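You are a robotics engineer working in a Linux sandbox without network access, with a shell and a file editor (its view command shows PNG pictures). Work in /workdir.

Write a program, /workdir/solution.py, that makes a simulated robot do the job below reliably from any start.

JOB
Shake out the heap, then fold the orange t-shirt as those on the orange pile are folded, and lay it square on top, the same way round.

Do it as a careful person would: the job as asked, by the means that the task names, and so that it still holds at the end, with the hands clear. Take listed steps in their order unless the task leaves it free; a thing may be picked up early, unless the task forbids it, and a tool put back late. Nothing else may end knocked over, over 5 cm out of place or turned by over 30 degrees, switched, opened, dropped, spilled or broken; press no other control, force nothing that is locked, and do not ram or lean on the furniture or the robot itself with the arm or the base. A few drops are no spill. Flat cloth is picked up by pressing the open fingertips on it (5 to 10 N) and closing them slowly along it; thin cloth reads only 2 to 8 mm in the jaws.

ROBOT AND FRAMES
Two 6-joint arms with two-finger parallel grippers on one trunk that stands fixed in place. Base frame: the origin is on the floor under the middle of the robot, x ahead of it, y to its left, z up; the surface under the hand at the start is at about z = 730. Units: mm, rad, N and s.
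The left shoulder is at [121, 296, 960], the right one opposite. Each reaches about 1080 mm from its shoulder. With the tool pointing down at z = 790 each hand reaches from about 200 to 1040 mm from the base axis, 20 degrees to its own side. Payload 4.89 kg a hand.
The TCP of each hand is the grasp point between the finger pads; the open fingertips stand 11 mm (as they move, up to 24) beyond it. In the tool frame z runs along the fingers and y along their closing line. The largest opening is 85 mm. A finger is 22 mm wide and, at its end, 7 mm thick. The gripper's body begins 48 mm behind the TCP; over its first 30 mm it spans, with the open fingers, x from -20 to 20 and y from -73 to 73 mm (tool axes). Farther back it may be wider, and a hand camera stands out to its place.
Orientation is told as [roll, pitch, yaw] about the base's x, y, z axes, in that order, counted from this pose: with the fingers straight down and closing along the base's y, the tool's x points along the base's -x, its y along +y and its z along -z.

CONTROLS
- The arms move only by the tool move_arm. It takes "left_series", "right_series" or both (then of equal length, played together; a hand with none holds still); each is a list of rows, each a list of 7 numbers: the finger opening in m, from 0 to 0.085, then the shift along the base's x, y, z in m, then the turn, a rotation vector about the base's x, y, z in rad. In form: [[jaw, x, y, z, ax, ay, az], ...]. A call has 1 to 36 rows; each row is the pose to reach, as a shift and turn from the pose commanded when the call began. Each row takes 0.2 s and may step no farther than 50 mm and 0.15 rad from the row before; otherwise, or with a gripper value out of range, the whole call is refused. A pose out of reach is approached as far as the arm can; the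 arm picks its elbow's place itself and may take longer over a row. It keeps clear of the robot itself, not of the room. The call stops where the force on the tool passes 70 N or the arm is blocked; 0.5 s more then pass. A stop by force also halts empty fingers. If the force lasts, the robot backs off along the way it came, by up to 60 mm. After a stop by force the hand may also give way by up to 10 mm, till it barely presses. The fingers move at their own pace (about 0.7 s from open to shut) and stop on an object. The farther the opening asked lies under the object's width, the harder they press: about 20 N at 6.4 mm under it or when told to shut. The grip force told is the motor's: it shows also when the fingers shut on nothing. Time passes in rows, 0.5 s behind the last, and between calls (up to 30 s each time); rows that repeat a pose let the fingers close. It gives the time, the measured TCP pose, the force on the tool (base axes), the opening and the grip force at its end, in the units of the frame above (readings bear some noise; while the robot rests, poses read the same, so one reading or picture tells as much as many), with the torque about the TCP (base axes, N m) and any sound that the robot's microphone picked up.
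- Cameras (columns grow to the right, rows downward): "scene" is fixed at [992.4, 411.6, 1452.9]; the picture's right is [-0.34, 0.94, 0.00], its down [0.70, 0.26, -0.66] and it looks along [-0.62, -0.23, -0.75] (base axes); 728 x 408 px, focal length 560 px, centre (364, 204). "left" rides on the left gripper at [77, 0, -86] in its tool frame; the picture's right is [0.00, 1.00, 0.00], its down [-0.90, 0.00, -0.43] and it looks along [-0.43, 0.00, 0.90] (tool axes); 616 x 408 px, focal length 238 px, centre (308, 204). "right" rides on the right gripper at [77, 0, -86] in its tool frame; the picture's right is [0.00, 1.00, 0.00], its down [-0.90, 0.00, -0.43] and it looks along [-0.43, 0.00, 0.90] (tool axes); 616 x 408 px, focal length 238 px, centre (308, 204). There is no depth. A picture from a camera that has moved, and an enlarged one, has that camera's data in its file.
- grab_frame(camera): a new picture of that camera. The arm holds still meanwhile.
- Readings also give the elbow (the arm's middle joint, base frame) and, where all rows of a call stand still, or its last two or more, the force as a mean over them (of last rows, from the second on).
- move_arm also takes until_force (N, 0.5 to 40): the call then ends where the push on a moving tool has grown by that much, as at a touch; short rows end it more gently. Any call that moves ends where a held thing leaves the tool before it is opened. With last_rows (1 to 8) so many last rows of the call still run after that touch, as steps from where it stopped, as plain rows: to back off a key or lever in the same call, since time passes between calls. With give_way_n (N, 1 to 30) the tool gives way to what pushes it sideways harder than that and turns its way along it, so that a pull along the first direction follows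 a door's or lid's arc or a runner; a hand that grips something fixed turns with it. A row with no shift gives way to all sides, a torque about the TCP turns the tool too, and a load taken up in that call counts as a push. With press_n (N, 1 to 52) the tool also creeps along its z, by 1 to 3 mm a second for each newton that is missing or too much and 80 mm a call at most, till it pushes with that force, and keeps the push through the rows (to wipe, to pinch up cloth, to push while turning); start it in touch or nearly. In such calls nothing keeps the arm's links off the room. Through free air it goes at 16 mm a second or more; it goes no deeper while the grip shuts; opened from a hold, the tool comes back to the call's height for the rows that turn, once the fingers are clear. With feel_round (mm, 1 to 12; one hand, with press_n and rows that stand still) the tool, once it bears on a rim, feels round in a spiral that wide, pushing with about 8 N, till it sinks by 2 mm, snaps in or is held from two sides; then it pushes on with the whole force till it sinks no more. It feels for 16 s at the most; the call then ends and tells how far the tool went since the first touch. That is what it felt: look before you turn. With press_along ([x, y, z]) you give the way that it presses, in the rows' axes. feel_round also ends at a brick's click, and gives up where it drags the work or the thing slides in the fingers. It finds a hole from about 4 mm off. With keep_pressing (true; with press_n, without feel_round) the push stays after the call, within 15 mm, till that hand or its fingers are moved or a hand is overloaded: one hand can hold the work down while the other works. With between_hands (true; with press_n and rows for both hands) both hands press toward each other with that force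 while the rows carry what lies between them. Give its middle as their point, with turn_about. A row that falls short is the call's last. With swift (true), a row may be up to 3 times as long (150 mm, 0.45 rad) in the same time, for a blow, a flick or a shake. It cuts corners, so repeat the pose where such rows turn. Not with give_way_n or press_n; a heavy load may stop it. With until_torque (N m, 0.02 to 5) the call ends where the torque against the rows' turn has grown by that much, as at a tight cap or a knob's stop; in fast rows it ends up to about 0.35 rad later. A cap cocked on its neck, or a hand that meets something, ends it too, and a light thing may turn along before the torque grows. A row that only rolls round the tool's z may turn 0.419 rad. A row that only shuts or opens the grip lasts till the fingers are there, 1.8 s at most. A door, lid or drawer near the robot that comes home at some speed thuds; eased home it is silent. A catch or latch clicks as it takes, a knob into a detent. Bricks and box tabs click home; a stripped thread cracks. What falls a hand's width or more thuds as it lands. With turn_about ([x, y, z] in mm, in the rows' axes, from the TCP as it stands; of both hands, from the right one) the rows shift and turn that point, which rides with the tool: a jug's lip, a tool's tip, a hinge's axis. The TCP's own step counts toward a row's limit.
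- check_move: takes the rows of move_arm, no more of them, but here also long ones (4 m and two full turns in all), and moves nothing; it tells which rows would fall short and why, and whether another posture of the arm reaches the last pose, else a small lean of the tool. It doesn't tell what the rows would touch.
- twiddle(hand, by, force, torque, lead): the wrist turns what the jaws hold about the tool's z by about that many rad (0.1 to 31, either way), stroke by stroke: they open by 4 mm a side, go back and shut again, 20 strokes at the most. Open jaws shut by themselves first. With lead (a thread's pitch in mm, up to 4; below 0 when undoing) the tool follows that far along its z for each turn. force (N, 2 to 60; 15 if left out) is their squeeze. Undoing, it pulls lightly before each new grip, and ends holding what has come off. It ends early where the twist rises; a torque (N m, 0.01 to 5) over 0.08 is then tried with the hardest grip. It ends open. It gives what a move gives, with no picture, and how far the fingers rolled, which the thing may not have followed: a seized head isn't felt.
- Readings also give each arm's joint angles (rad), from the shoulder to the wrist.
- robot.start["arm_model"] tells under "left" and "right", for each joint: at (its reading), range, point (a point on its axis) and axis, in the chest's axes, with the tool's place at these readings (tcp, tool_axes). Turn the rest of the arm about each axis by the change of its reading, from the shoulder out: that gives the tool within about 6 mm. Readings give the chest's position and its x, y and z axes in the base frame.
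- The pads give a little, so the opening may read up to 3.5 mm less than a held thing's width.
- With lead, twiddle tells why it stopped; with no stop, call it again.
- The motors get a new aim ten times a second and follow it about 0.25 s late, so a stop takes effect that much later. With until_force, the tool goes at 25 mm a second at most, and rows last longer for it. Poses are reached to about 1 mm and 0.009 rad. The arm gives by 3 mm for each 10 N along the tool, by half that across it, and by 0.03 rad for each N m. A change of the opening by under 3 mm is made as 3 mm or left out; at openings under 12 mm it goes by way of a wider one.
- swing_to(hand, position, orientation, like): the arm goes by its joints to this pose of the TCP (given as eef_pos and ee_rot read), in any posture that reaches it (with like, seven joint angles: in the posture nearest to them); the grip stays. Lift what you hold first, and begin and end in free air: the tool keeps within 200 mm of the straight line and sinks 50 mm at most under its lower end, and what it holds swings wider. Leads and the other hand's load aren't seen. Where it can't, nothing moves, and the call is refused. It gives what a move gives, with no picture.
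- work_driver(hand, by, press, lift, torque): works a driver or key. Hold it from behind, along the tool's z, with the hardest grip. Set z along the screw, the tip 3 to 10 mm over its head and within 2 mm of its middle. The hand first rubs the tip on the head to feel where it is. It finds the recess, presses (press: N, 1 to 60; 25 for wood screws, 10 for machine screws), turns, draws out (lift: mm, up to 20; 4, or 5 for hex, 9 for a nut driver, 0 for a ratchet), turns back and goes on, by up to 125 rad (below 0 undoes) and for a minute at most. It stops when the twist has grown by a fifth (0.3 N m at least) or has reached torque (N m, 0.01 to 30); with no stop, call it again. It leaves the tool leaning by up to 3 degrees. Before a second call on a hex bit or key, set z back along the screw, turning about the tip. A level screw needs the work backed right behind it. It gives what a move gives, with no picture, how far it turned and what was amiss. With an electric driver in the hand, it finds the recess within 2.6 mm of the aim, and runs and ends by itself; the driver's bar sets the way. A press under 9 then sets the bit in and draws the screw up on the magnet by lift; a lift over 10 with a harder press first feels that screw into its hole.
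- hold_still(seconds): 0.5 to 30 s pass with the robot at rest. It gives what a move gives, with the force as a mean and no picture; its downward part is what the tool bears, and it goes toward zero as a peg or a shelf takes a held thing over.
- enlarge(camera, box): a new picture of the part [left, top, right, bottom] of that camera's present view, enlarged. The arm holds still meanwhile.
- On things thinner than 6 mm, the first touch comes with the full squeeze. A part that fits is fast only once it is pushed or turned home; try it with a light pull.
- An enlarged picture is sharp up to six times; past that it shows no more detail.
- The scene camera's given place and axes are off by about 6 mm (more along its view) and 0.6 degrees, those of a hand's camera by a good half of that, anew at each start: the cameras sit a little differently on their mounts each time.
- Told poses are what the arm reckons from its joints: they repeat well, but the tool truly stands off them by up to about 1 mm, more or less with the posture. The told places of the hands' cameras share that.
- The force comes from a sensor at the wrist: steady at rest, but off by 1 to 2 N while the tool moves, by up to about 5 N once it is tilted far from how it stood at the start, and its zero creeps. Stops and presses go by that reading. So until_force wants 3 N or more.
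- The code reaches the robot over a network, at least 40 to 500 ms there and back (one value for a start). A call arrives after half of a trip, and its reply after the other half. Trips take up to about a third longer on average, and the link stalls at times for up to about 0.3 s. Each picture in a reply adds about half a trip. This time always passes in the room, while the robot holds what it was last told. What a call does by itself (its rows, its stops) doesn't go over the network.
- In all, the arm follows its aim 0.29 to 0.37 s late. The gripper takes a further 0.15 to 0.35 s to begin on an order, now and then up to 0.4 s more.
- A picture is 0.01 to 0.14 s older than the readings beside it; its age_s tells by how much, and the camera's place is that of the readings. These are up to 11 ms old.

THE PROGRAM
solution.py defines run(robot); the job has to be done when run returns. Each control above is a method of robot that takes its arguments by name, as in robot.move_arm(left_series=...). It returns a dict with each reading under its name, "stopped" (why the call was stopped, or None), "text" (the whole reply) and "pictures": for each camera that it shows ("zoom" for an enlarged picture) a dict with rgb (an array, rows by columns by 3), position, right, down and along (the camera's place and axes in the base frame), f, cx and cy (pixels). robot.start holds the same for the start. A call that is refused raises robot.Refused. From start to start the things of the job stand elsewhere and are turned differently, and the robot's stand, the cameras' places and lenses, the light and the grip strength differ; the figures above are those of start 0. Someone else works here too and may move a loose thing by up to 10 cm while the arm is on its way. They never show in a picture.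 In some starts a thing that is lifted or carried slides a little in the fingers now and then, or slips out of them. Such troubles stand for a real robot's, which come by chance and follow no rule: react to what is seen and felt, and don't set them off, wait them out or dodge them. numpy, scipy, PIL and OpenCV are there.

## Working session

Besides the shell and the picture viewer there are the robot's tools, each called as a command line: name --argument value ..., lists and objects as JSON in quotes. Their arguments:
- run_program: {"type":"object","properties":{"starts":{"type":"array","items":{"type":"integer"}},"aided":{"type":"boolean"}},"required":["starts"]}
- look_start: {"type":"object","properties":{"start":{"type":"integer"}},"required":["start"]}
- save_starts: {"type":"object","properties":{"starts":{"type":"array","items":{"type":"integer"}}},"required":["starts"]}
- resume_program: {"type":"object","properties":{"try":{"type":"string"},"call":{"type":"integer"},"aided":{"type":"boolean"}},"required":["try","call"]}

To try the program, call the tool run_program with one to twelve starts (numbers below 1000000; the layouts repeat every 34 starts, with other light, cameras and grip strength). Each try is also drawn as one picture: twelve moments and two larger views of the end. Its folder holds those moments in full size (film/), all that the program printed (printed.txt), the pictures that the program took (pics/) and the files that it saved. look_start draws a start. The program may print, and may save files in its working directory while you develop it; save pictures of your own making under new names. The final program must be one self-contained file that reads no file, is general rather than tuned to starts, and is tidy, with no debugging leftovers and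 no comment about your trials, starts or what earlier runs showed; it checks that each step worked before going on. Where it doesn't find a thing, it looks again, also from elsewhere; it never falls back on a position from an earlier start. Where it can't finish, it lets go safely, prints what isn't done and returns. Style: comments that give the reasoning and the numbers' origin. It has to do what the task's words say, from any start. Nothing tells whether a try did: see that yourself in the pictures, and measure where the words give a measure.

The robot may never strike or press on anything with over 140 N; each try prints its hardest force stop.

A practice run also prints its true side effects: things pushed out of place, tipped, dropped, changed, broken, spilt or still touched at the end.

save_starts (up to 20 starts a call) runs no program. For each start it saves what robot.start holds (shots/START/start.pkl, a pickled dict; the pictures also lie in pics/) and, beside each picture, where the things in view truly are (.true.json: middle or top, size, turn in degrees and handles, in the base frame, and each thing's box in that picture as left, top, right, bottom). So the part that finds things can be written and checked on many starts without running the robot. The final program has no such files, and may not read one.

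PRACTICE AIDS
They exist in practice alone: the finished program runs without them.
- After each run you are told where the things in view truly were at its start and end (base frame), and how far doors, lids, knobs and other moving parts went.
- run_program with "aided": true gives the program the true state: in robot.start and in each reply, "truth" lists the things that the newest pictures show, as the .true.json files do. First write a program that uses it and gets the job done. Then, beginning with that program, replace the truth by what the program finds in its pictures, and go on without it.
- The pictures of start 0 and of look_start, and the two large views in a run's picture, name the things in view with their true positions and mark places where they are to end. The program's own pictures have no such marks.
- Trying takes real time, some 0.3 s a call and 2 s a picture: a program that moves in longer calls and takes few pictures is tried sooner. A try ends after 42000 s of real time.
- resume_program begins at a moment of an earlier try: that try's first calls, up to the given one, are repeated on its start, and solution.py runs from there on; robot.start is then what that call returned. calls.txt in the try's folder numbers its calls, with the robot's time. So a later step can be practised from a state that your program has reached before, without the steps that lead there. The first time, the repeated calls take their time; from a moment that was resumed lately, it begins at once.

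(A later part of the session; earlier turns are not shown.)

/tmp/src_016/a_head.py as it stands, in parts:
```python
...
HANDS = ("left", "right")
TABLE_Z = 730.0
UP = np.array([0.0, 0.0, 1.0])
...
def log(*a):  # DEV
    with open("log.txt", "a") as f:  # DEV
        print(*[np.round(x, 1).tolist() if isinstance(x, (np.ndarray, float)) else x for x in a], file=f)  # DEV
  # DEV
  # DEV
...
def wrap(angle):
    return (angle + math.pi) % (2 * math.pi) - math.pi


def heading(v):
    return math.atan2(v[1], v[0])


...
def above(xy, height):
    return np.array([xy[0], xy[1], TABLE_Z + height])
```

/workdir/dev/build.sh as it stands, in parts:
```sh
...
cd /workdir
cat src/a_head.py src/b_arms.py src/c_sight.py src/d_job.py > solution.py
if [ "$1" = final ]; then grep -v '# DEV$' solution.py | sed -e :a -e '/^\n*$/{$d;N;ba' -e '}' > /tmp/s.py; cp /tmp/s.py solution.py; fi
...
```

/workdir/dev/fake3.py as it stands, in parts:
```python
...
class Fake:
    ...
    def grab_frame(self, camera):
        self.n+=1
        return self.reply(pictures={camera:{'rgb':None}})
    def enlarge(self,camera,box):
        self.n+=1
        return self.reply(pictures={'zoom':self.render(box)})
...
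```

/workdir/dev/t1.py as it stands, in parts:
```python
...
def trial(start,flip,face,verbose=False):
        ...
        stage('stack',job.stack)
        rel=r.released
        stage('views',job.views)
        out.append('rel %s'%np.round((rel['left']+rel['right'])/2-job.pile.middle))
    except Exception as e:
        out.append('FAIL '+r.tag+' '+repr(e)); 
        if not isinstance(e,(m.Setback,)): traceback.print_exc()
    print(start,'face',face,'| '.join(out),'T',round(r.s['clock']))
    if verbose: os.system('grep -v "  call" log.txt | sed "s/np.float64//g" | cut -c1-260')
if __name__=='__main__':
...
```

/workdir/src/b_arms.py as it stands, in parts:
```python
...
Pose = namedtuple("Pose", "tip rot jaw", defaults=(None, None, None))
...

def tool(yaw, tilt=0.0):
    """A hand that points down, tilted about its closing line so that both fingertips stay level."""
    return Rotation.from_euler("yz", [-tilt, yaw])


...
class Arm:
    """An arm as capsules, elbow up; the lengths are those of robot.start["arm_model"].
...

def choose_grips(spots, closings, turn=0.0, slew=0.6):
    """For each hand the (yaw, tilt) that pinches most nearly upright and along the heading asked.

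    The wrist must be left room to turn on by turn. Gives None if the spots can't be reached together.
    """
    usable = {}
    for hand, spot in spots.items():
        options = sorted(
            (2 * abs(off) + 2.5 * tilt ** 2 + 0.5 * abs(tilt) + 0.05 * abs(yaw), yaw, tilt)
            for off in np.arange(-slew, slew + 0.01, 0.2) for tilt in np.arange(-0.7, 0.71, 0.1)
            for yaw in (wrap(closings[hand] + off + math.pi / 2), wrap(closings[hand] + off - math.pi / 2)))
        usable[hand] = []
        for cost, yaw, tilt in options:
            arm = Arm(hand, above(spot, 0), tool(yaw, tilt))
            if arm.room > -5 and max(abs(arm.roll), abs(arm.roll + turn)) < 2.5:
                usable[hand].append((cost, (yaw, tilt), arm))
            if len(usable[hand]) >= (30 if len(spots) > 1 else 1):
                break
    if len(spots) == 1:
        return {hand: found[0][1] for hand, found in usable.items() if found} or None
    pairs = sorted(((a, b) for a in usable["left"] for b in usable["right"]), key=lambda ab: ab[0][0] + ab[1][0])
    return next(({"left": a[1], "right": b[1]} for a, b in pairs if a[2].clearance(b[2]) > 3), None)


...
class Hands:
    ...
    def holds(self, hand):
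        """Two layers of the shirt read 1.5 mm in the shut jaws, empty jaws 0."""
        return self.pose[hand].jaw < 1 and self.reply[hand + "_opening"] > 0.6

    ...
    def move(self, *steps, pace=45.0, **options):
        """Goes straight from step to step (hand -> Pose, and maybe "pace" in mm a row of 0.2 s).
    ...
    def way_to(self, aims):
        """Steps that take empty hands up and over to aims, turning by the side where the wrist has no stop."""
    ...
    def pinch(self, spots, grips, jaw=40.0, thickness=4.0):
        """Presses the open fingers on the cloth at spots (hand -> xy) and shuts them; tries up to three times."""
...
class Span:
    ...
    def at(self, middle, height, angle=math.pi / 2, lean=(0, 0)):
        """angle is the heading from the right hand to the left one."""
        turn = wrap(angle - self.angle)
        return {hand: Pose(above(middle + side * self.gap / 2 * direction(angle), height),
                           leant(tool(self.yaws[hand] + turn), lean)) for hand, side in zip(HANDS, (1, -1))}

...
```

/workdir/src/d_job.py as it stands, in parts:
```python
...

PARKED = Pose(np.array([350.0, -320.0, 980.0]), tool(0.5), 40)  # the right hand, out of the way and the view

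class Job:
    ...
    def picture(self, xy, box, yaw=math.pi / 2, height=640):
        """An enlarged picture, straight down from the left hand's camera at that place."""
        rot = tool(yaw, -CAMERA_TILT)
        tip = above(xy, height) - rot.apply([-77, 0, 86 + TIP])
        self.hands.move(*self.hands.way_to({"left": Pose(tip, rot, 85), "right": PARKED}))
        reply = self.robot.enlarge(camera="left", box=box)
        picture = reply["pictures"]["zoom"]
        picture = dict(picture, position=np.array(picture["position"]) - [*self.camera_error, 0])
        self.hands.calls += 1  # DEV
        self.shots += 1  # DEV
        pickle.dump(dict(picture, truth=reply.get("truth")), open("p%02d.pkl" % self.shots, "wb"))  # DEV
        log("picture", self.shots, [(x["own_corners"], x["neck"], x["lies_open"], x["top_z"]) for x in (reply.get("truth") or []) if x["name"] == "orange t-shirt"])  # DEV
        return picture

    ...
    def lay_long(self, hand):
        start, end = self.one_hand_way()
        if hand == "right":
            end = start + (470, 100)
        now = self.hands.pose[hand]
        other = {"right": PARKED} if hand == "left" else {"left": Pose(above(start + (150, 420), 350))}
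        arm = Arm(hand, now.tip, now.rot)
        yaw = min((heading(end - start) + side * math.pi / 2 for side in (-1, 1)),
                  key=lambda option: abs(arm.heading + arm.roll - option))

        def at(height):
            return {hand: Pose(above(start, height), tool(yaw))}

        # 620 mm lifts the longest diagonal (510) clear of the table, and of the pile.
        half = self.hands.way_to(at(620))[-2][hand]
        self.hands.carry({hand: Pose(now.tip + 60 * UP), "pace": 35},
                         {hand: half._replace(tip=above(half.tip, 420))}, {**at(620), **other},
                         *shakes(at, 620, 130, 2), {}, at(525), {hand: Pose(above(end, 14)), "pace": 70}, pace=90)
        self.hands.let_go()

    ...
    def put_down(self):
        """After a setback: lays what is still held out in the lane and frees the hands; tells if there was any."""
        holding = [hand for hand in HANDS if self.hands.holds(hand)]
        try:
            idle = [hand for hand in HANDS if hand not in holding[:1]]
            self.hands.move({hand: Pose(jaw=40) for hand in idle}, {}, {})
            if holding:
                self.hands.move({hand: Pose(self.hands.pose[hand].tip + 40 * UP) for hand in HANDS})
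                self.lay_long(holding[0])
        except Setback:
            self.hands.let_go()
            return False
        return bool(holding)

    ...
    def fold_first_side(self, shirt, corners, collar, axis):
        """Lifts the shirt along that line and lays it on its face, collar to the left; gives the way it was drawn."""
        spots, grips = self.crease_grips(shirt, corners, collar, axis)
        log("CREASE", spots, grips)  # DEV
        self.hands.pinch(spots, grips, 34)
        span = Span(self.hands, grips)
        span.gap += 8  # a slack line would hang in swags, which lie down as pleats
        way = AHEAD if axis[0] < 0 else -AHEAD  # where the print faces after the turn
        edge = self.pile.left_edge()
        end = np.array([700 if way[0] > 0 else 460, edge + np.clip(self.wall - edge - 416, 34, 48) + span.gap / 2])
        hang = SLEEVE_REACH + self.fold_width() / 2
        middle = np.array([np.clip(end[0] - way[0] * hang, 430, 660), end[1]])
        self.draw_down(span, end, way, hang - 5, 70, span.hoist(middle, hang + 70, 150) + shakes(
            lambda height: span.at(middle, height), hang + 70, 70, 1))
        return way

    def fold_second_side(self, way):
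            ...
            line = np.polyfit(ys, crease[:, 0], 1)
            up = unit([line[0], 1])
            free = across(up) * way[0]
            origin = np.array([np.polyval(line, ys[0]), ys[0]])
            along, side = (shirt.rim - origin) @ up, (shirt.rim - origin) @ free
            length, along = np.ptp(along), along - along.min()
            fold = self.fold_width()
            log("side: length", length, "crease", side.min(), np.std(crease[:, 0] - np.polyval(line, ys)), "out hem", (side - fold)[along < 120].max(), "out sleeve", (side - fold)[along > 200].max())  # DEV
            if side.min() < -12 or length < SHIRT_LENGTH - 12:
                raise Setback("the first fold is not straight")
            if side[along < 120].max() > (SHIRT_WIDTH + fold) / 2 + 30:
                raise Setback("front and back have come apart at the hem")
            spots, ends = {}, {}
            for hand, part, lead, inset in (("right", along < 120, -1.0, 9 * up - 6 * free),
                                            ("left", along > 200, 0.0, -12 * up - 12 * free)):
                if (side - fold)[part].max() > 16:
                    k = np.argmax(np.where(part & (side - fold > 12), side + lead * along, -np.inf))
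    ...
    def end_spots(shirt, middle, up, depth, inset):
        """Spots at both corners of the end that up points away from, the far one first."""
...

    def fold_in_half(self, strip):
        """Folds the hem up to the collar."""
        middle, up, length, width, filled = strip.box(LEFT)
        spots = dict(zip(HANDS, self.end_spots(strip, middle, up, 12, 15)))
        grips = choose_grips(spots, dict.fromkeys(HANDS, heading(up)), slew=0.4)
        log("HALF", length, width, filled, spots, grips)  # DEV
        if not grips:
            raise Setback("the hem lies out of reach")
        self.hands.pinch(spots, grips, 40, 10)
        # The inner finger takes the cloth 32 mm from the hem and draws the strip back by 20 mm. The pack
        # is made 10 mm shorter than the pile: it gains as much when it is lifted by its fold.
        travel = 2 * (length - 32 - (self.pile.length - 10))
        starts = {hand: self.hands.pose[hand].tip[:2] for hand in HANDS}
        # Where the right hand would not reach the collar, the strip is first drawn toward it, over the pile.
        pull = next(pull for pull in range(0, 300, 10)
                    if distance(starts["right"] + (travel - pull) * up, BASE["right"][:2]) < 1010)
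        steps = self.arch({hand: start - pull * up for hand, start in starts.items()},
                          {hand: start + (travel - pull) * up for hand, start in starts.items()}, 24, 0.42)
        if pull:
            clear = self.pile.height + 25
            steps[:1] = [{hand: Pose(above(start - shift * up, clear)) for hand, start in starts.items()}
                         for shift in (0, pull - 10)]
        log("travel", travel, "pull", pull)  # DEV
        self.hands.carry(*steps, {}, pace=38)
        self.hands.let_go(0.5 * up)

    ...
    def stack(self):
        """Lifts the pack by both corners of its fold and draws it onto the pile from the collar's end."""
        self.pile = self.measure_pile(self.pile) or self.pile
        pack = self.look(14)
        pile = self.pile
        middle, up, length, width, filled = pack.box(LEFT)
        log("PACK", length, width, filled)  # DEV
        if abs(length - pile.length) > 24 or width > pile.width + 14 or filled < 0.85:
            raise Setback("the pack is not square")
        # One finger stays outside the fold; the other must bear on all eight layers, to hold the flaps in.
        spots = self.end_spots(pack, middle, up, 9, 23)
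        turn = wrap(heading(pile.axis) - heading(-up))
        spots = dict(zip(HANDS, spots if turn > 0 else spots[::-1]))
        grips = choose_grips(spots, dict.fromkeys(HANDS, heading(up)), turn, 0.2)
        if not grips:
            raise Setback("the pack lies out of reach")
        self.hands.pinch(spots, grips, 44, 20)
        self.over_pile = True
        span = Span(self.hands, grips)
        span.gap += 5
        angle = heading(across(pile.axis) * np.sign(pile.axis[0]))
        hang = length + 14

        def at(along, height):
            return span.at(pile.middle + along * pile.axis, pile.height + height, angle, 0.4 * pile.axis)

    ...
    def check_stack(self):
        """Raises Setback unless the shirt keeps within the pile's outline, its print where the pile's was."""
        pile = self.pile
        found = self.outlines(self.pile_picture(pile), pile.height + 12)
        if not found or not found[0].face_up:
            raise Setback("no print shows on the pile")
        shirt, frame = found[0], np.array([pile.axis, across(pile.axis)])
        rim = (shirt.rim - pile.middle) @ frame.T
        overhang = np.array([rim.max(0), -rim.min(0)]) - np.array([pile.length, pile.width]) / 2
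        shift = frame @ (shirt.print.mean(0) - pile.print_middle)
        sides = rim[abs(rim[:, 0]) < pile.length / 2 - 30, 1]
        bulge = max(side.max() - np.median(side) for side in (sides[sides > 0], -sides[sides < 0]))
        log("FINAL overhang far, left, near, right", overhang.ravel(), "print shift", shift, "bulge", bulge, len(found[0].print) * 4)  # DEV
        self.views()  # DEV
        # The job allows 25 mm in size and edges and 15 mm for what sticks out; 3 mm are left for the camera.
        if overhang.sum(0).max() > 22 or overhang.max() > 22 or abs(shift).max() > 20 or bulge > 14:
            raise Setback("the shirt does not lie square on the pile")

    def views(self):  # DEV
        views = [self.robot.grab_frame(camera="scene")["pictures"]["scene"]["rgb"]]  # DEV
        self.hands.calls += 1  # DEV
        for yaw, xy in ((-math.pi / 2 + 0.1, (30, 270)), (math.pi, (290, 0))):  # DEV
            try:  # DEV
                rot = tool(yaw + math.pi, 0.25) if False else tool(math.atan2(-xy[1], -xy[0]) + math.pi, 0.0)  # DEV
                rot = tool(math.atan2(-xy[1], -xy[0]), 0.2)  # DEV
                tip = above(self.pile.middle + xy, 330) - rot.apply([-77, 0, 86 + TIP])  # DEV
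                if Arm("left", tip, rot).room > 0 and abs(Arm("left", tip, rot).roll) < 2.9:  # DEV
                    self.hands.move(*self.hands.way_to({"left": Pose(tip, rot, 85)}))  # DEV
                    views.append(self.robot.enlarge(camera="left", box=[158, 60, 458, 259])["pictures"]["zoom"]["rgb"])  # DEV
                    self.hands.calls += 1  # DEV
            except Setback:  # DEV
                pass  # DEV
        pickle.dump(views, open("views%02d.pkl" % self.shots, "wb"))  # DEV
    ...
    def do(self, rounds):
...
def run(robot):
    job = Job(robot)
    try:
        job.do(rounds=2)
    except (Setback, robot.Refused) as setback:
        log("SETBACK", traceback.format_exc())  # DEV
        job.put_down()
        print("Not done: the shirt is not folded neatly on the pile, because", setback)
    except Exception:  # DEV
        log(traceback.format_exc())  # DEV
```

```bash
cd /workdir; for d in runs/017*; do echo $d; awk '/^PACK/{print "  real up to pack", s; exit} /  call /{for(i=1;i<=NF;i++) if($i=="real") s+=$(i+1)}' $d/log.txt; grep -E "^side:|^HALF|^SIDE" $d/log.txt | sed 's/np.float64//g; s/array//g' | cut -c1-250; done
```

```text
runs/017_start121
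  real up to pack 4518
side: length 443.0 crease -3.0 1.5 out hem 72.7 out sleeve 161.2
SIDE {'right': ([490.96275086, 223.10994739]), 'left': ([403.02253431, 514.20665557])} {'right': ([602.86178316, 224.47427784]), 'left': ([683.67851173, 517.62855732])}
side: length 438.5 crease -3.3 0.9 out hem -2.8 out sleeve -0.3
HALF 440.2 166.6 0.9 {'left': ([688.97638967, 217.96913265]), 'right': ([558.52637165, 221.9719452 ])} {'left': ((-0.0062497732881432455), (-0.20000000000000007)), 'right': ((-0.0062497732881432455), (0.19999999999999984))}
side: length 436.1 crease -4.2 0.6 out hem 72.4 out sleeve 148.0
SIDE {'right': ([667.0097019 , 221.01356762]), 'left': ([748.99227792, 498.02519296])} {'right': ([567.83803281, 221.20581217]), 'left': ([486.93004446, 498.5332013 ])}
side: length 440.4 crease -2.1 1.0 out hem -5.5 out sleeve -5.4
HALF 442.4 162.7 0.9 {'left': ([591.03643617, 230.01873794]), 'right': ([475.09755376, 224.00691548])} {'left': ((0.006097485726723306), (-0.20000000000000007)), 'right': ((0.006097485726723306), (0.2999999999999998))}
runs/017_start130
  real up to pack 4381
side: length 450.6 crease -5.3 2.2 out hem 82.4 out sleeve 168.5
SIDE {'right': ([468.89294938, 246.93969623]), 'left': ([386.91161274, 549.80499784])} {'right': ([602.53964389, 244.05712047]), 'left': ([697.50344235, 543.10595837])}
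side: length 447.4 crease -3.9 2.3 out hem -0.5 out sleeve -0.4
HALF 449.5 170.7 0.9 {'left': ([682.00823239, 230.16240201]), 'right': ([549.68213854, 231.86725172])} {'left': ((-0.03844259717723908), (-0.20000000000000007)), 'right': ((-0.03844259717723908), (0.19999999999999984))}
side: length 441.9 crease -2.9 1.8 out hem 85.0 out sleeve 164.5
SIDE {'right': ([480.94769233, 233.05219844]), 'left': ([399.01975934, 524.1563121 ])} {'right': ([614.30982027, 234.44592947]), 'left': ([690.1360252 , 527.19868835])}
side: length 442.1 crease -0.9 1.1 out hem -0.1 out sleeve -2.1
HALF 444.0 168.0 0.9 {'left': ([691., 232.]), 'right': ([560.88, 226.  ])} {'left': ((0.0), (-0.20000000000000007)), 'right': ((0.0), (0.19999999999999984))}
runs/017_start139
  real up to pack 7785
side: length 444.9 crease -13.5 2.1 out hem 76.0 out sleeve 157.6
side: length 442.3 crease -3.6 0.7 out hem 79.9 out sleeve 146.3
SIDE {'right': ([679.00994892, 126.98216127]), 'left': ([747.00796277, 439.9821159 ])} {'right': ([549.68404539, 126.72528782]), 'left': ([480.44318126, 439.45265186])}
side: length 443.3 crease -1.8 0.8 out hem -9.2 out sleeve -8.3
HALF 445.6 161.1 0.9 {'left': ([597.30091875, 125.86442634]), 'right': ([475.06742584, 127.85742155])} {'left': ((0.02999100760419715), (-0.20000000000000007)), 'right': ((0.02999100760419715), (0.19999999999999984))}
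runs/017_start140
  real up to pack 8007
side: length 454.8 crease -2.5 1.4 out hem 87.6 out sleeve 171.7
SIDE {'right': ([468.96570971, 219.04781898]), 'left': ([383.02703595, 522.07508658])} {'right': ([614.68242603, 220.04375396]), 'left': ([696.47104318, 524.21739296])}
side: length 450.5 crease -5.5 1.9 out hem -1.7 out sleeve -5.3
HALF 452.3 171.2 0.9 {'left': ([688.98651945, 213.86242462]), 'right': ([555.0056035 , 217.86187936])} {'left': ((-0.028563734271644936), (-0.20000000000000007)), 'right': ((-0.028563734271644936), (0.19999999999999984))}
runs/017_start147
  real up to pack 4619
side: length 456.8 crease -4.0 1.8 out hem 79.6 out sleeve 163.7
SIDE {'right': ([472.91217661, 200.88093528]), 'left': ([392.92893184, 503.84261027])} {'right': ([603.60210027, 198.60392876]), 'left': ([694.09058052, 498.59548015])}
side: length 453.4 crease -4.4 1.7 out hem -4.7 out sleeve -8.9
HALF 455.0 165.9 0.9 {'left': ([682.02740334, 171.83623216]), 'right': ([552.39244697, 183.82036068])} {'left': ((-0.04345093792324217), (-0.20000000000000007)), 'right': ((-0.04345093792324217), (0.19999999999999984))}
side: length 443.6 crease -4.7 0.7 out hem 77.1 out sleeve 150.8
SIDE {'right': ([679.05391569, 169.0750196 ]), 'left': ([750.95830237, 462.16064318])} {'right': ([552.89243698, 170.42819543]), 'left': ([487.29099243, 464.98867147])}
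side: length 446.8 crease -3.6 1.7 out hem -3.3 out sleeve -1.9
HALF 448.6 169.1 0.9 {'left': ([605.26190584, 177.9505333 ]), 'right': ([477.09894765, 171.94880887])} {'left': ((0.010581614941211903), (-0.20000000000000007)), 'right': ((0.010581614941211903), (0.19999999999999984))}
runs/017_start148
  real up to pack 8643
side: length 447.7 crease -1.5 0.9 out hem 80.4 out sleeve 167.7
SIDE {'right': ([476.97600176, 150.97623093]), 'left': ([388.98070598, 455.95677647])} {'right': ([607.29155274, 150.35103486]), 'left': ([698.20905268, 454.47323635])}
side: length 448.5 crease -2.3 1.2 out hem -0.9 out sleeve -3.6
HALF 450.1 168.2 0.9 {'left': ([684.95758376, 133.8692545 ]), 'right': ([556.49017493, 139.88200208])} {'left': ((-0.02726610903050375), (-0.20000000000000007)), 'right': ((-0.02726610903050375), (0.19999999999999984))}
side: length 441.5 crease -4.5 1.5 out hem 82.7 out sleeve 157.6
SIDE {'right': ([683.02216331, 146.97803223]), 'left': ([761.01781197, 439.96008336])} {'right': ([552.46159923, 146.39953623]), 'left': ([471.87273717, 438.67892107])}
side: length 439.3 crease -3.0 1.1 out hem -9.9 out sleeve -8.1
HALF 441.7 162.3 0.9 {'left': ([597.1033297 , 143.97412364]), 'right': ([471.1520936 , 142.00629792])} {'left': ((0.005319098875850248), (-0.20000000000000007)), 'right': ((0.005319098875850248), (0.19999999999999984))}
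```

```bash
cd /workdir; cp -r src src_017; python3 - <<'EOF'
import re
def sub(path, old, new, n=1):
    s=open(path).read()
    assert s.count(old)>=1, (path, old)
    assert n!=1 or s.count(old)==1, (path, old, s.count(old))
    open(path,'w').write(s.replace(old,new))
B='src/b_arms.py'; D='src/d_job.py'
sub(B,'''def tool(yaw, tilt=0.0):
    """A hand that points down, tilted about its closing line so that both fingertips stay level."""
    return Rotation.from_euler("yz", [-tilt, yaw])''','''def tool(yaw, tilt=0.0, roll=0.0):
    """A hand that points down. Tilted, both fingertips stay level; rolled, one stands lower than the other."""
    return Rotation.from_euler("xyz", [roll, -tilt, yaw])''')
sub(B,'''def choose_grips(spots, closings, turn=0.0, slew=0.6):
    """For each hand the (yaw, tilt) that pinches most nearly upright and along the heading asked.

    The wrist must be left room to turn on by turn. Gives None if the spots can't be reached together.
    """''','''def choose_grips(spots, closings, turn=0.0, slew=0.6, scoop=0.0):
    """For each hand the (yaw, tilt, roll) that pinches most nearly upright and along the heading asked.

    The wrist must be left room to turn on by turn; scoop points the fingers toward that heading by so many rad.
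    Gives None if the spots can't be reached together.
    """''')
sub(B,'''        options = sorted(
            (2 * abs(off) + 2.5 * tilt ** 2 + 0.5 * abs(tilt) + 0.05 * abs(yaw), yaw, tilt)
            for off in np.arange(-slew, slew + 0.01, 0.2) for tilt in np.arange(-0.7, 0.71, 0.1)
            for yaw in (wrap(closings[hand] + off + math.pi / 2), wrap(closings[hand] + off - math.pi / 2)))
        usable[hand] = []
        for cost, yaw, tilt in options:
            arm = Arm(hand, above(spot, 0), tool(yaw, tilt))
            if arm.room > -5 and max(abs(arm.roll), abs(arm.roll + turn)) < 2.5:
                usable[hand].append((cost, (yaw, tilt), arm))''','''        options = sorted(
            (2 * abs(off) + 2.5 * tilt ** 2 + 0.5 * abs(tilt) + 0.05 * abs(yaw), (yaw, tilt, -side * scoop))
            for off in np.arange(-slew, slew + 0.01, 0.2) for tilt in np.arange(-0.7, 0.71, 0.1)
            for side in (1, -1) for yaw in [wrap(closings[hand] + off + side * math.pi / 2)])
        usable[hand] = []
        for cost, grip in options:
            arm = Arm(hand, above(spot, 0), tool(*grip))
            if arm.room > -5 and max(abs(arm.roll), abs(arm.roll + turn)) < 2.5:
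                usable[hand].append((cost, grip, arm))''')
sub(D,'''PARKED = Pose(np.array([350.0, -320.0, 980.0]), tool(0.5), 40)  # the right hand, out of the way and the view''',
'''# Where a hand is out of the other's way; the right one is also out of the view.
PARKED = {"left": Pose(above((420, 640), 350), tool(0.0), 40), "right": Pose(above((350, -320), 250), tool(0.5), 40)}''')
sub(D,'''"right": PARKED}))''','''"right": PARKED["right"]}))''')
sub(D,'''        other = {"right": PARKED} if hand == "left" else {"left": Pose(above(start + (150, 420), 350))}
''','')
sub(D,'''{**at(620), **other},''','''at(620),''')
sub(D,'''        holding = [hand for hand in HANDS if self.hands.holds(hand)]
        try:
            idle = [hand for hand in HANDS if hand not in holding[:1]]
            self.hands.move({hand: Pose(jaw=40) for hand in idle}, {}, {})
            if holding:
                self.hands.move({hand: Pose(self.hands.pose[hand].tip + 40 * UP) for hand in HANDS})
                self.lay_long(holding[0])''','''        holding = [hand for hand in HANDS if self.hands.holds(hand)][:1]
        idle = [hand for hand in HANDS if hand not in holding]
        try:
            self.hands.move({hand: Pose(jaw=40) for hand in idle}, {}, {},
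                            {hand: Pose(above(pose.tip, max(pose.tip[2] - TABLE_Z, 110)))
                             for hand, pose in self.hands.pose.items()})
            if holding:
                self.hands.move(*self.hands.way_to({hand: PARKED[hand] for hand in idle}))
                self.lay_long(holding[0])''')
sub(D,'''        end = np.array([700 if way[0] > 0 else 460, edge + np.clip(self.wall - edge - 416, 34, 48) + span.gap / 2])''',
'''        # The hem needs a finger's room beside the pile, and the left hand 30 mm beside what ends the lane.
        hem_hand = edge + np.clip(self.wall - edge - 416, 34, 54)
        end = np.array([min(self.near + 405, 700) if way[0] > 0 else 460, hem_hand + span.gap / 2])''')
sub(D,'if side.min() < -12 or','if side.min() < -15 or')
sub(D,'''        if pull:
            clear = self.pile.height + 25
            steps[:1] = [{hand: Pose(above(start - shift * up, clear)) for hand, start in starts.items()}
                         for shift in (0, pull - 10)]''','''        if pull:
            # Dragged from 160 mm up, the strip doesn't rub on the pile; its sag (a catenary) takes up 76 mm.
            steps[:1] = [{hand: Pose(above(start + shift * up, height)) for hand, start in starts.items()}
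                         for shift, height in ((max(18 - pull, 0), 60), (76 - pull, 160))]''')
sub(D,'''        # Where the right hand would not reach the collar, the strip is first drawn toward it, over the pile.''',
'''        # Where the right hand would not reach the collar, the strip is first drawn toward it.''')
sub(D,'''        # One finger stays outside the fold; the other must bear on all eight layers, to hold the flaps in.
        spots = self.end_spots(pack, middle, up, 9, 23)''','''        # The pinch must take all eight layers, to hold the flaps in. So the hands are rolled: one finger
        # stands on the table outside the fold, the other on the pack, 18 mm higher.
        spots = self.end_spots(pack, middle, up, 12, 23)''')
sub(D,'dict.fromkeys(HANDS, heading(up)), turn, 0.2)','dict.fromkeys(HANDS, heading(up)), turn, 0.2, scoop=0.35)')
sub(D,'''        self.hands.pinch(spots, grips, 44, 20)
''','''        log("pack spots", spots, grips)  # DEV
        self.hands.pinch(spots, grips, 52, 12)
        self.peek()  # DEV
''')
sub(D,'''    def views(self):  # DEV''','''    def peek(self):  # DEV
        cam = self.robot.start["pictures"]["scene"] if "scene" in self.robot.start["pictures"] else self.robot.grab_frame(camera="scene")["pictures"]["scene"]  # DEV
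        ray = (self.hands.pose["left"].tip + self.hands.pose["right"].tip) / 2 - cam["position"]  # DEV
        u, v = (int(cam[c] + cam["f"] * (ray @ cam[a]) / (ray @ cam["along"])) for c, a in (("cx", "right"), ("cy", "down")))  # DEV
        u, v = min(max(u, 100), 620), min(max(v, 60), 345)  # DEV
        views = [self.robot.enlarge(camera="scene", box=[u - 100, v - 56, u + 100, v + 56])["pictures"]["zoom"]["rgb"]]  # DEV
        views += [self.robot.enlarge(camera=hand, box=[208, 130, 408, 262])["pictures"]["zoom"]["rgb"] for hand in HANDS]  # DEV
        self.hands.calls += 3  # DEV
        pickle.dump(views, open("peek%02d.pkl" % self.shots, "wb"))  # DEV
  # DEV
    def views(self):  # DEV''')
sub(D,'''        if overhang.sum(0).max() > 22 or overhang.max() > 22 or abs(shift).max() > 20 or bulge > 14:''',
'''        if overhang.sum(0).max() > 22 or overhang.max() > 22 or abs(shift).max() > 30 or bulge > 14:''')
sub(D,'job.do(rounds=2)','job.do(rounds=1)')
EOF
bash dev/build.sh; cat dev/fake3.py | head -120; python3 dev/t1.py q 28 19 4 12 25 11 32 6 2>&1 | cut -c1-330
```

```text
1040 solution.py
"""Stand-in robot with a crude renderer: checks rows for legality, reach and arm clearance."""
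import sys, pickle, json, os, math, time, numpy as np, importlib.util, copy, cv2
from scipy.spatial.transform import Rotation as Rot
sys.path.insert(0,'/workdir/dev')
import lay
def load(f='/workdir/solution.py'):
    spec=importlib.util.spec_from_file_location('sol',f); m=importlib.util.module_from_spec(spec); spec.loader.exec_module(m); return m
TEE=[(0,156),(253,156),(245,195),(325,238),(386,130),(427,48),(419,25),(417,0),(419,-25),(427,-48),(386,-130),(325,-238),(245,-195),(253,-156),(0,-156)]
def place(poly,o,u):
    u=np.array(u,float); u/=np.linalg.norm(u); v=np.array([-u[1],u[0]])
    return np.array([np.array(o)+a*u+b*v for a,b in poly])
PRINT=[(260,45),(330,45),(330,-45),(260,-45)]
class Fake:
    class Refused(Exception): pass
    def __init__(self, start, sol):
        self.start = pickle.load(open(f'/workdir/shots/{start}/start.pkl','rb'))
        self.T=lay.things(start)
        heap=[t for t in self.T if t['name']=='orange t-shirt'][0]
        self.x0=220+50*round((heap['centre'][0]-655)/50)
        self.shirt=[(np.array(heap['corners'])[:,:2],10,(220,120,60))]
        self.s={k:copy.deepcopy(v) for k,v in self.start.items() if k!='pictures'}
        self.sol=sol; self.n=0; self.tag=''; self.released=None; self.problems=[]; self.verbose=True
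    def reply(self, **kw):
        r=copy.deepcopy(self.s); r['pictures']={}; r['stopped']=None; r.update(kw); return r
    def move_arm(self, left_series=None, right_series=None, swift=False, **kw):
        self.n+=1
        S={'left':left_series,'right':right_series}; n=len(left_series or right_series)
        assert 1<=n<=36
        if left_series and right_series: assert len(left_series)==len(right_series)
        p0={h:np.array(self.s[h+'_eef_pos']) for h in S}; r0={h:Rot.from_euler('xyz',self.s[h+'_ee_rot']) for h in S}
        pp={h:np.zeros(3) for h in S}; pr={h:Rot.identity() for h in S}; prev={}; msgs=[]
        rel={}
        for i in range(n):
            A={}
            for h,ser in S.items():
                if ser:
                    row=ser[i]; assert 0<=row[0]<=0.085+1e-9,row
                    p=np.array(row[1:4])*1000; r=Rot.from_rotvec(row[4:])
                    assert np.linalg.norm(p-pp[h])<=(150 if swift else 50),('step',np.linalg.norm(p-pp[h]))
                    assert (r*pr[h].inv()).magnitude()<=(0.45 if swift else 0.15),('turn',(r*pr[h].inv()).magnitude())
                    pp[h],pr[h]=p,r
                R=pr[h]*r0[h]; tip=p0[h]+pp[h]-24*R.apply([0,0,1.]); a=A[h]=self.sol.Arm(h,tip,R)
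                if ser and i==0 and self.s[h+'_opening']==4 and ser[0][0]>0.01: rel[h]=tip[:2]
                if ser and (a.room<-8 or abs(a.roll)>2.95 or abs(a.roll-prev.get(h,a.roll))>2): msgs.append(('REACH',h,i,tip.round().tolist(),round(a.room),round(a.roll,2)))
                prev[h]=a.roll
                if ser: self.maxlean=max(getattr(self,'maxlean',0),math.acos(min(1,R.apply([0,0,1.])[2])))
            c=A['left'].clearance(A['right'])
            if c<-5:
                G=A['left'].gaps(A['right'])-np.maximum.outer(a.GAPS,a.GAPS)
                msgs.append(('HIT',i,round(c),[int(k) for k in np.unravel_index(G.argmin(),G.shape)],A['left'].links[10,1].round().tolist(),A['right'].links[10,1].round().tolist()))
        if rel: self.released=rel
        if msgs:
            self.problems.append((self.tag,msgs))
            if self.verbose: print('   !!',self.tag,'call',self.n,len(msgs),'of',n,'rows;',msgs[0],msgs[len(msgs)//2] if len(msgs)>2 else '')
        for h,ser in S.items():
            if ser:
                if 'until_force' in kw:
                    pp[h]=np.array([0,0,772+24-p0[h][2]]) if pp[h][2]<-50 else pp[h]*0.3
                if 'press_n' in kw: pp[h]=pp[h]-[0,0,8]
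                self.s[h+'_eef_pos']=list((p0[h]+pp[h]).round(1)); self.s[h+'_ee_rot']=list((pr[h]*r0[h]).as_euler('xyz')); self.s[h+'_opening']=max(ser[-1][0]*1000,4 if 'press_n' in kw or self.s[h+'_opening']==4 else 0)
        self.s['clock']+=n*0.2+0.8
        return self.reply()
    def render(self,box):
        R=Rot.from_euler('xyz',self.s['left_ee_rot']); M=R.as_matrix()@np.diag([-1,1,-1.])
        pos=np.array(self.s['left_eef_pos'])+M@[77,0,-86]
        k=616/(box[2]-box[0])
        c=dict(position=pos,right=M@[0,1,0],down=M@[-.903,0,-.43],along=M@[-.43,0,.903],f=238*k,cx=(308-box[0])*k,cy=(204-box[1])*k)
        im=np.zeros((408,616,3),np.uint8); im[:]=(110,80,55)
        def fill(P,h,col):
            r=np.c_[P,np.full(len(P),730+h)]-pos; z=r@c['along']
            cv2.fillPoly(im,[(np.c_[c['cx']-.5+c['f']*(r@c['right'])/z,c['cy']-.5+c['f']*(r@c['down'])/z]*16).round().astype(np.int32)],col,cv2.LINE_AA,4)
        pile=sorted([t for t in self.T if t['name'].startswith('folded')],key=lambda t:t['centre'][2])
        yr=pile[0]['centre'][1]-150
        fill(np.array([(self.x0,yr),(self.x0+900,yr),(self.x0+900,1100),(self.x0,1100)]),0,(150,150,150))
        for t in self.T:
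            if t['name']=='caddy': fill(lay.corners(t),20,(20,20,20))
        for t in pile: fill(lay.corners(dict(t,size=[180,215])),t['centre'][2]-730+8,(220,120,60))
        a=math.radians(t['yaw']+90); fill(place([(-60,45),(10,45),(10,-45),(-60,-45)],t['centre'][:2],(math.cos(a),math.sin(a))),42,(235,235,230))
        for P,h,col in self.shirt: fill(np.array(P),h,col)
        c['rgb']=im
        return c
    def grab_frame(self, camera):
        self.n+=1
        return self.reply(pictures={camera:{'rgb':None}})
    def enlarge(self,camera,box):
        self.n+=1
        return self.reply(pictures={'zoom':self.render(box)})
    def put(self,poly,o,u,face=False,h=5):
        self.shirt=[(place(poly,o,u),h,(220,120,60))]+([(place(PRINT,o,u),h,(235,235,230))] if face else [])
28 face True survey 14s cpu0.9 l0.4| look 2s cpu0.4 l0.4| one 13s cpu0.1 l0.3| two 19s cpu0.2 l0.5| hemfind 0s cpu0.0 l0.0| hem 14s cpu0.2 l0.5| flat 2s cpu0.4 l0.5| crease 14s cpu0.2 l0.5| side 16s cpu0.7 l0.5| half 10s cpu0.1 l0.6| stack 23s cpu0.8 l0.8| views 3s cpu0.0 l0.7| rel [-87. -37.] T 135
28 face False survey 14s cpu0.9 l0.4| look 2s cpu0.4 l0.4| one 13s cpu0.1 l0.3| two 19s cpu0.2 l0.5| hemfind 0s cpu0.0 l0.0| hem 16s cpu0.3 l1.2| flat 3s cpu0.3 l0.4| crease 14s cpu0.2 l0.9| side 16s cpu0.6 l0.5| half 10s cpu0.1 l0.6| stack 23s cpu0.6 l0.8| views 3s cpu0.0 l0.7| rel [-87. -37.] T 136
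19 face True survey 14s cpu0.7 l0.4| look 2s cpu0.4 l0.4| one 13s cpu0.1 l0.3| two 18s cpu0.1 l0.5| hemfind 0s cpu0.0 l0.0| hem 14s cpu0.2 l0.5| flat 2s cpu0.3 l0.6| crease 15s cpu0.2 l0.6| side 16s cpu0.7 l0.5| half 10s cpu0.1 l0.6| stack 21s cpu0.7 l0.6| views 3s cpu0.0 l0.2| rel [-87.  36.] T 132
19 face False survey 14s cpu0.7 l0.4| look 2s cpu0.4 l0.4| one 13s cpu0.1 l0.3| two 18s cpu0.1 l0.5| hemfind 0s cpu0.0 l0.0| hem 16s cpu0.3 l1.2| flat 3s cpu0.3 l0.4| crease 14s cpu0.2 l0.9| side 16s cpu0.6 l0.5| half 10s cpu0.1 l0.6| stack 21s cpu0.6 l0.6| views 3s cpu0.0 l0.2| rel [-87.  36.] T 134
4 face True survey 14s cpu0.8 l0.4| look 2s cpu0.4 l0.4| one 13s cpu0.1 l0.3| two 18s cpu0.1 l0.5| hemfind 0s cpu0.0 l0.0| hem 14s cpu0.2 l0.5| flat 2s cpu0.3 l0.5| crease 15s cpu0.2 l0.5| side 16s cpu0.6 l0.5| half 10s cpu0.1 l0.6| stack 23s cpu0.6 l0.7| views 3s cpu0.0 l0.6| rel [-88. -35.] T 135
4 face False survey 14s cpu0.7 l0.4| look 2s cpu0.4 l0.4| one 13s cpu0.1 l0.3| two 18s cpu0.1 l0.5| hemfind 0s cpu0.0 l0.0| hem 16s cpu0.3 l1.2| flat 3s cpu0.3 l0.4| crease 14s cpu0.2 l0.9| side 14s cpu0.6 l0.5| half 10s cpu0.1 l0.6| stack 22s cpu0.7 l0.7| views 3s cpu0.0 l0.6| rel [-89. -33.] T 134
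12 face True survey 14s cpu0.8 l0.4| look 2s cpu0.4 l0.4| one 13s cpu0.1 l0.3| two 18s cpu0.1 l0.4| hemfind 0s cpu0.0 l0.0| hem 14s cpu0.1 l0.4| flat 2s cpu0.3 l0.4| crease 14s cpu0.1 l0.5| side 16s cpu0.6 l0.4| half 10s cpu0.1 l0.6| stack 22s cpu0.7 l0.8| views 3s cpu0.0 l0.7| rel [-91. -30.] T 133
12 face False survey 14s cpu0.8 l0.4| look 2s cpu0.4 l0.4| one 13s cpu0.1 l0.3| two 18s cpu0.1 l0.4| hemfind 0s cpu0.0 l0.0| hem 16s cpu0.2 l1.1| flat 3s cpu0.3 l0.4| crease 14s cpu0.1 l0.8| side 14s cpu0.6 l0.5| half 10s cpu0.1 l0.6| stack 22s cpu0.6 l0.8| views 3s cpu0.0 l0.7| rel [-91. -30.] T 133
25 face True survey 14s cpu0.7 l0.4| look 2s cpu0.3 l0.4| one 12s cpu0.1 l0.2| two 18s cpu0.1 l0.4| hemfind 0s cpu0.0 l0.0| hem 14s cpu0.1 l0.5| flat 2s cpu0.3 l0.4| crease 14s cpu0.1 l0.5| side 16s cpu0.6 l0.4| half 10s cpu0.1 l0.6| stack 22s cpu0.6 l0.7| views 3s cpu0.0 l0.2| rel [-91.  25.] T 131
25 face False survey 14s cpu0.7 l0.4| look 2s cpu0.4 l0.4| one 12s cpu0.1 l0.2| two 18s cpu0.1 l0.4| hemfind 0s cpu0.0 l0.0| hem 16s cpu0.2 l0.9| flat 3s cpu0.3 l0.5| crease 14s cpu0.2 l0.6| side 14s cpu0.6 l0.5| half 10s cpu0.1 l0.5| stack 22s cpu0.6 l0.6| views 3s cpu0.0 l0.2| rel [-91.  25.] T 131
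11 face True survey 14s cpu0.7 l0.4| look 2s cpu0.3 l0.4| one 13s cpu0.1 l0.3| two 19s cpu0.1 l0.5| hemfind 0s cpu0.0 l0.0| hem 14s cpu0.1 l0.5| flat 2s cpu0.3 l0.5| crease 14s cpu0.2 l0.5| side 16s cpu0.7 l0.5| half 10s cpu0.1 l0.6| stack 22s cpu0.7 l0.8| views 3s cpu0.0 l0.7| rel [-89. -36.] T 134
11 face False survey 14s cpu0.9 l0.4| look 2s cpu0.4 l0.4| one 13s cpu0.1 l0.3| two 19s cpu0.2 l0.5| hemfind 0s cpu0.0 l0.0| hem 16s cpu0.3 l1.1| flat 3s cpu0.3 l0.4| crease 14s cpu0.2 l0.9| side 16s cpu0.7 l0.5| half 10s cpu0.1 l0.6| stack 22s cpu0.8 l0.8| views 3s cpu0.0 l0.7| rel [-89. -36.] T 136
32 face True survey 14s cpu0.9 l0.4| look 2s cpu0.4 l0.4| one 13s cpu0.1 l0.3| two 18s cpu0.1 l0.4| hemfind 0s cpu0.0 l0.0| hem 14s cpu0.1 l0.5| flat 2s cpu0.3 l0.5| crease 14s cpu0.1 l0.5| side 16s cpu0.7 l0.5| half 10s cpu0.1 l0.4| stack 22s cpu0.6 l0.4| views 3s cpu0.0 l0.2| rel [-91.  26.] T 132
32 face False survey 14s cpu0.7 l0.4| look 2s cpu0.4 l0.4| one 13s cpu0.1 l0.3| two 18s cpu0.1 l0.4| hemfind 0s cpu0.0 l0.0| hem 16s cpu0.2 l0.8| flat 3s cpu0.3 l0.5| crease 14s cpu0.1 l0.6| side 15s cpu0.6 l0.5| half 10s cpu0.1 l0.4| stack 21s cpu0.8 l0.5| views 3s cpu0.0 l0.2| rel [-91.  26.] T 133
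6 face True survey 14s cpu0.9 l0.4| look 2s cpu0.4 l0.4| one 13s cpu0.1 l0.3| two 18s cpu0.1 l0.4| hemfind 0s cpu0.0 l0.0| hem 14s cpu0.1 l0.4| flat 2s cpu0.3 l0.4| crease 14s cpu0.1 l0.4| side 16s cpu0.7 l0.4| half 10s cpu0.1 l0.6| stack 22s cpu0.7 l0.6| views 3s cpu0.0 l0.2| rel [-95.  17.] T 132
6 face False survey 14s cpu0.9 l0.4| look 2s cpu0.4 l0.4| one 13s cpu0.1 l0.3| two 18s cpu0.1 l0.4| hemfind 0s cpu0.0 l0.0| hem 16s cpu0.2 l1.0| flat 3s cpu0.3 l0.5| crease 14s cpu0.2 l0.6| side 15s cpu0.6 l0.5| half 10s cpu0.1 l0.5| stack 22s cpu0.6 l0.5| views 3s cpu0.0 l0.2| rel [-95.  17.] T 134
```

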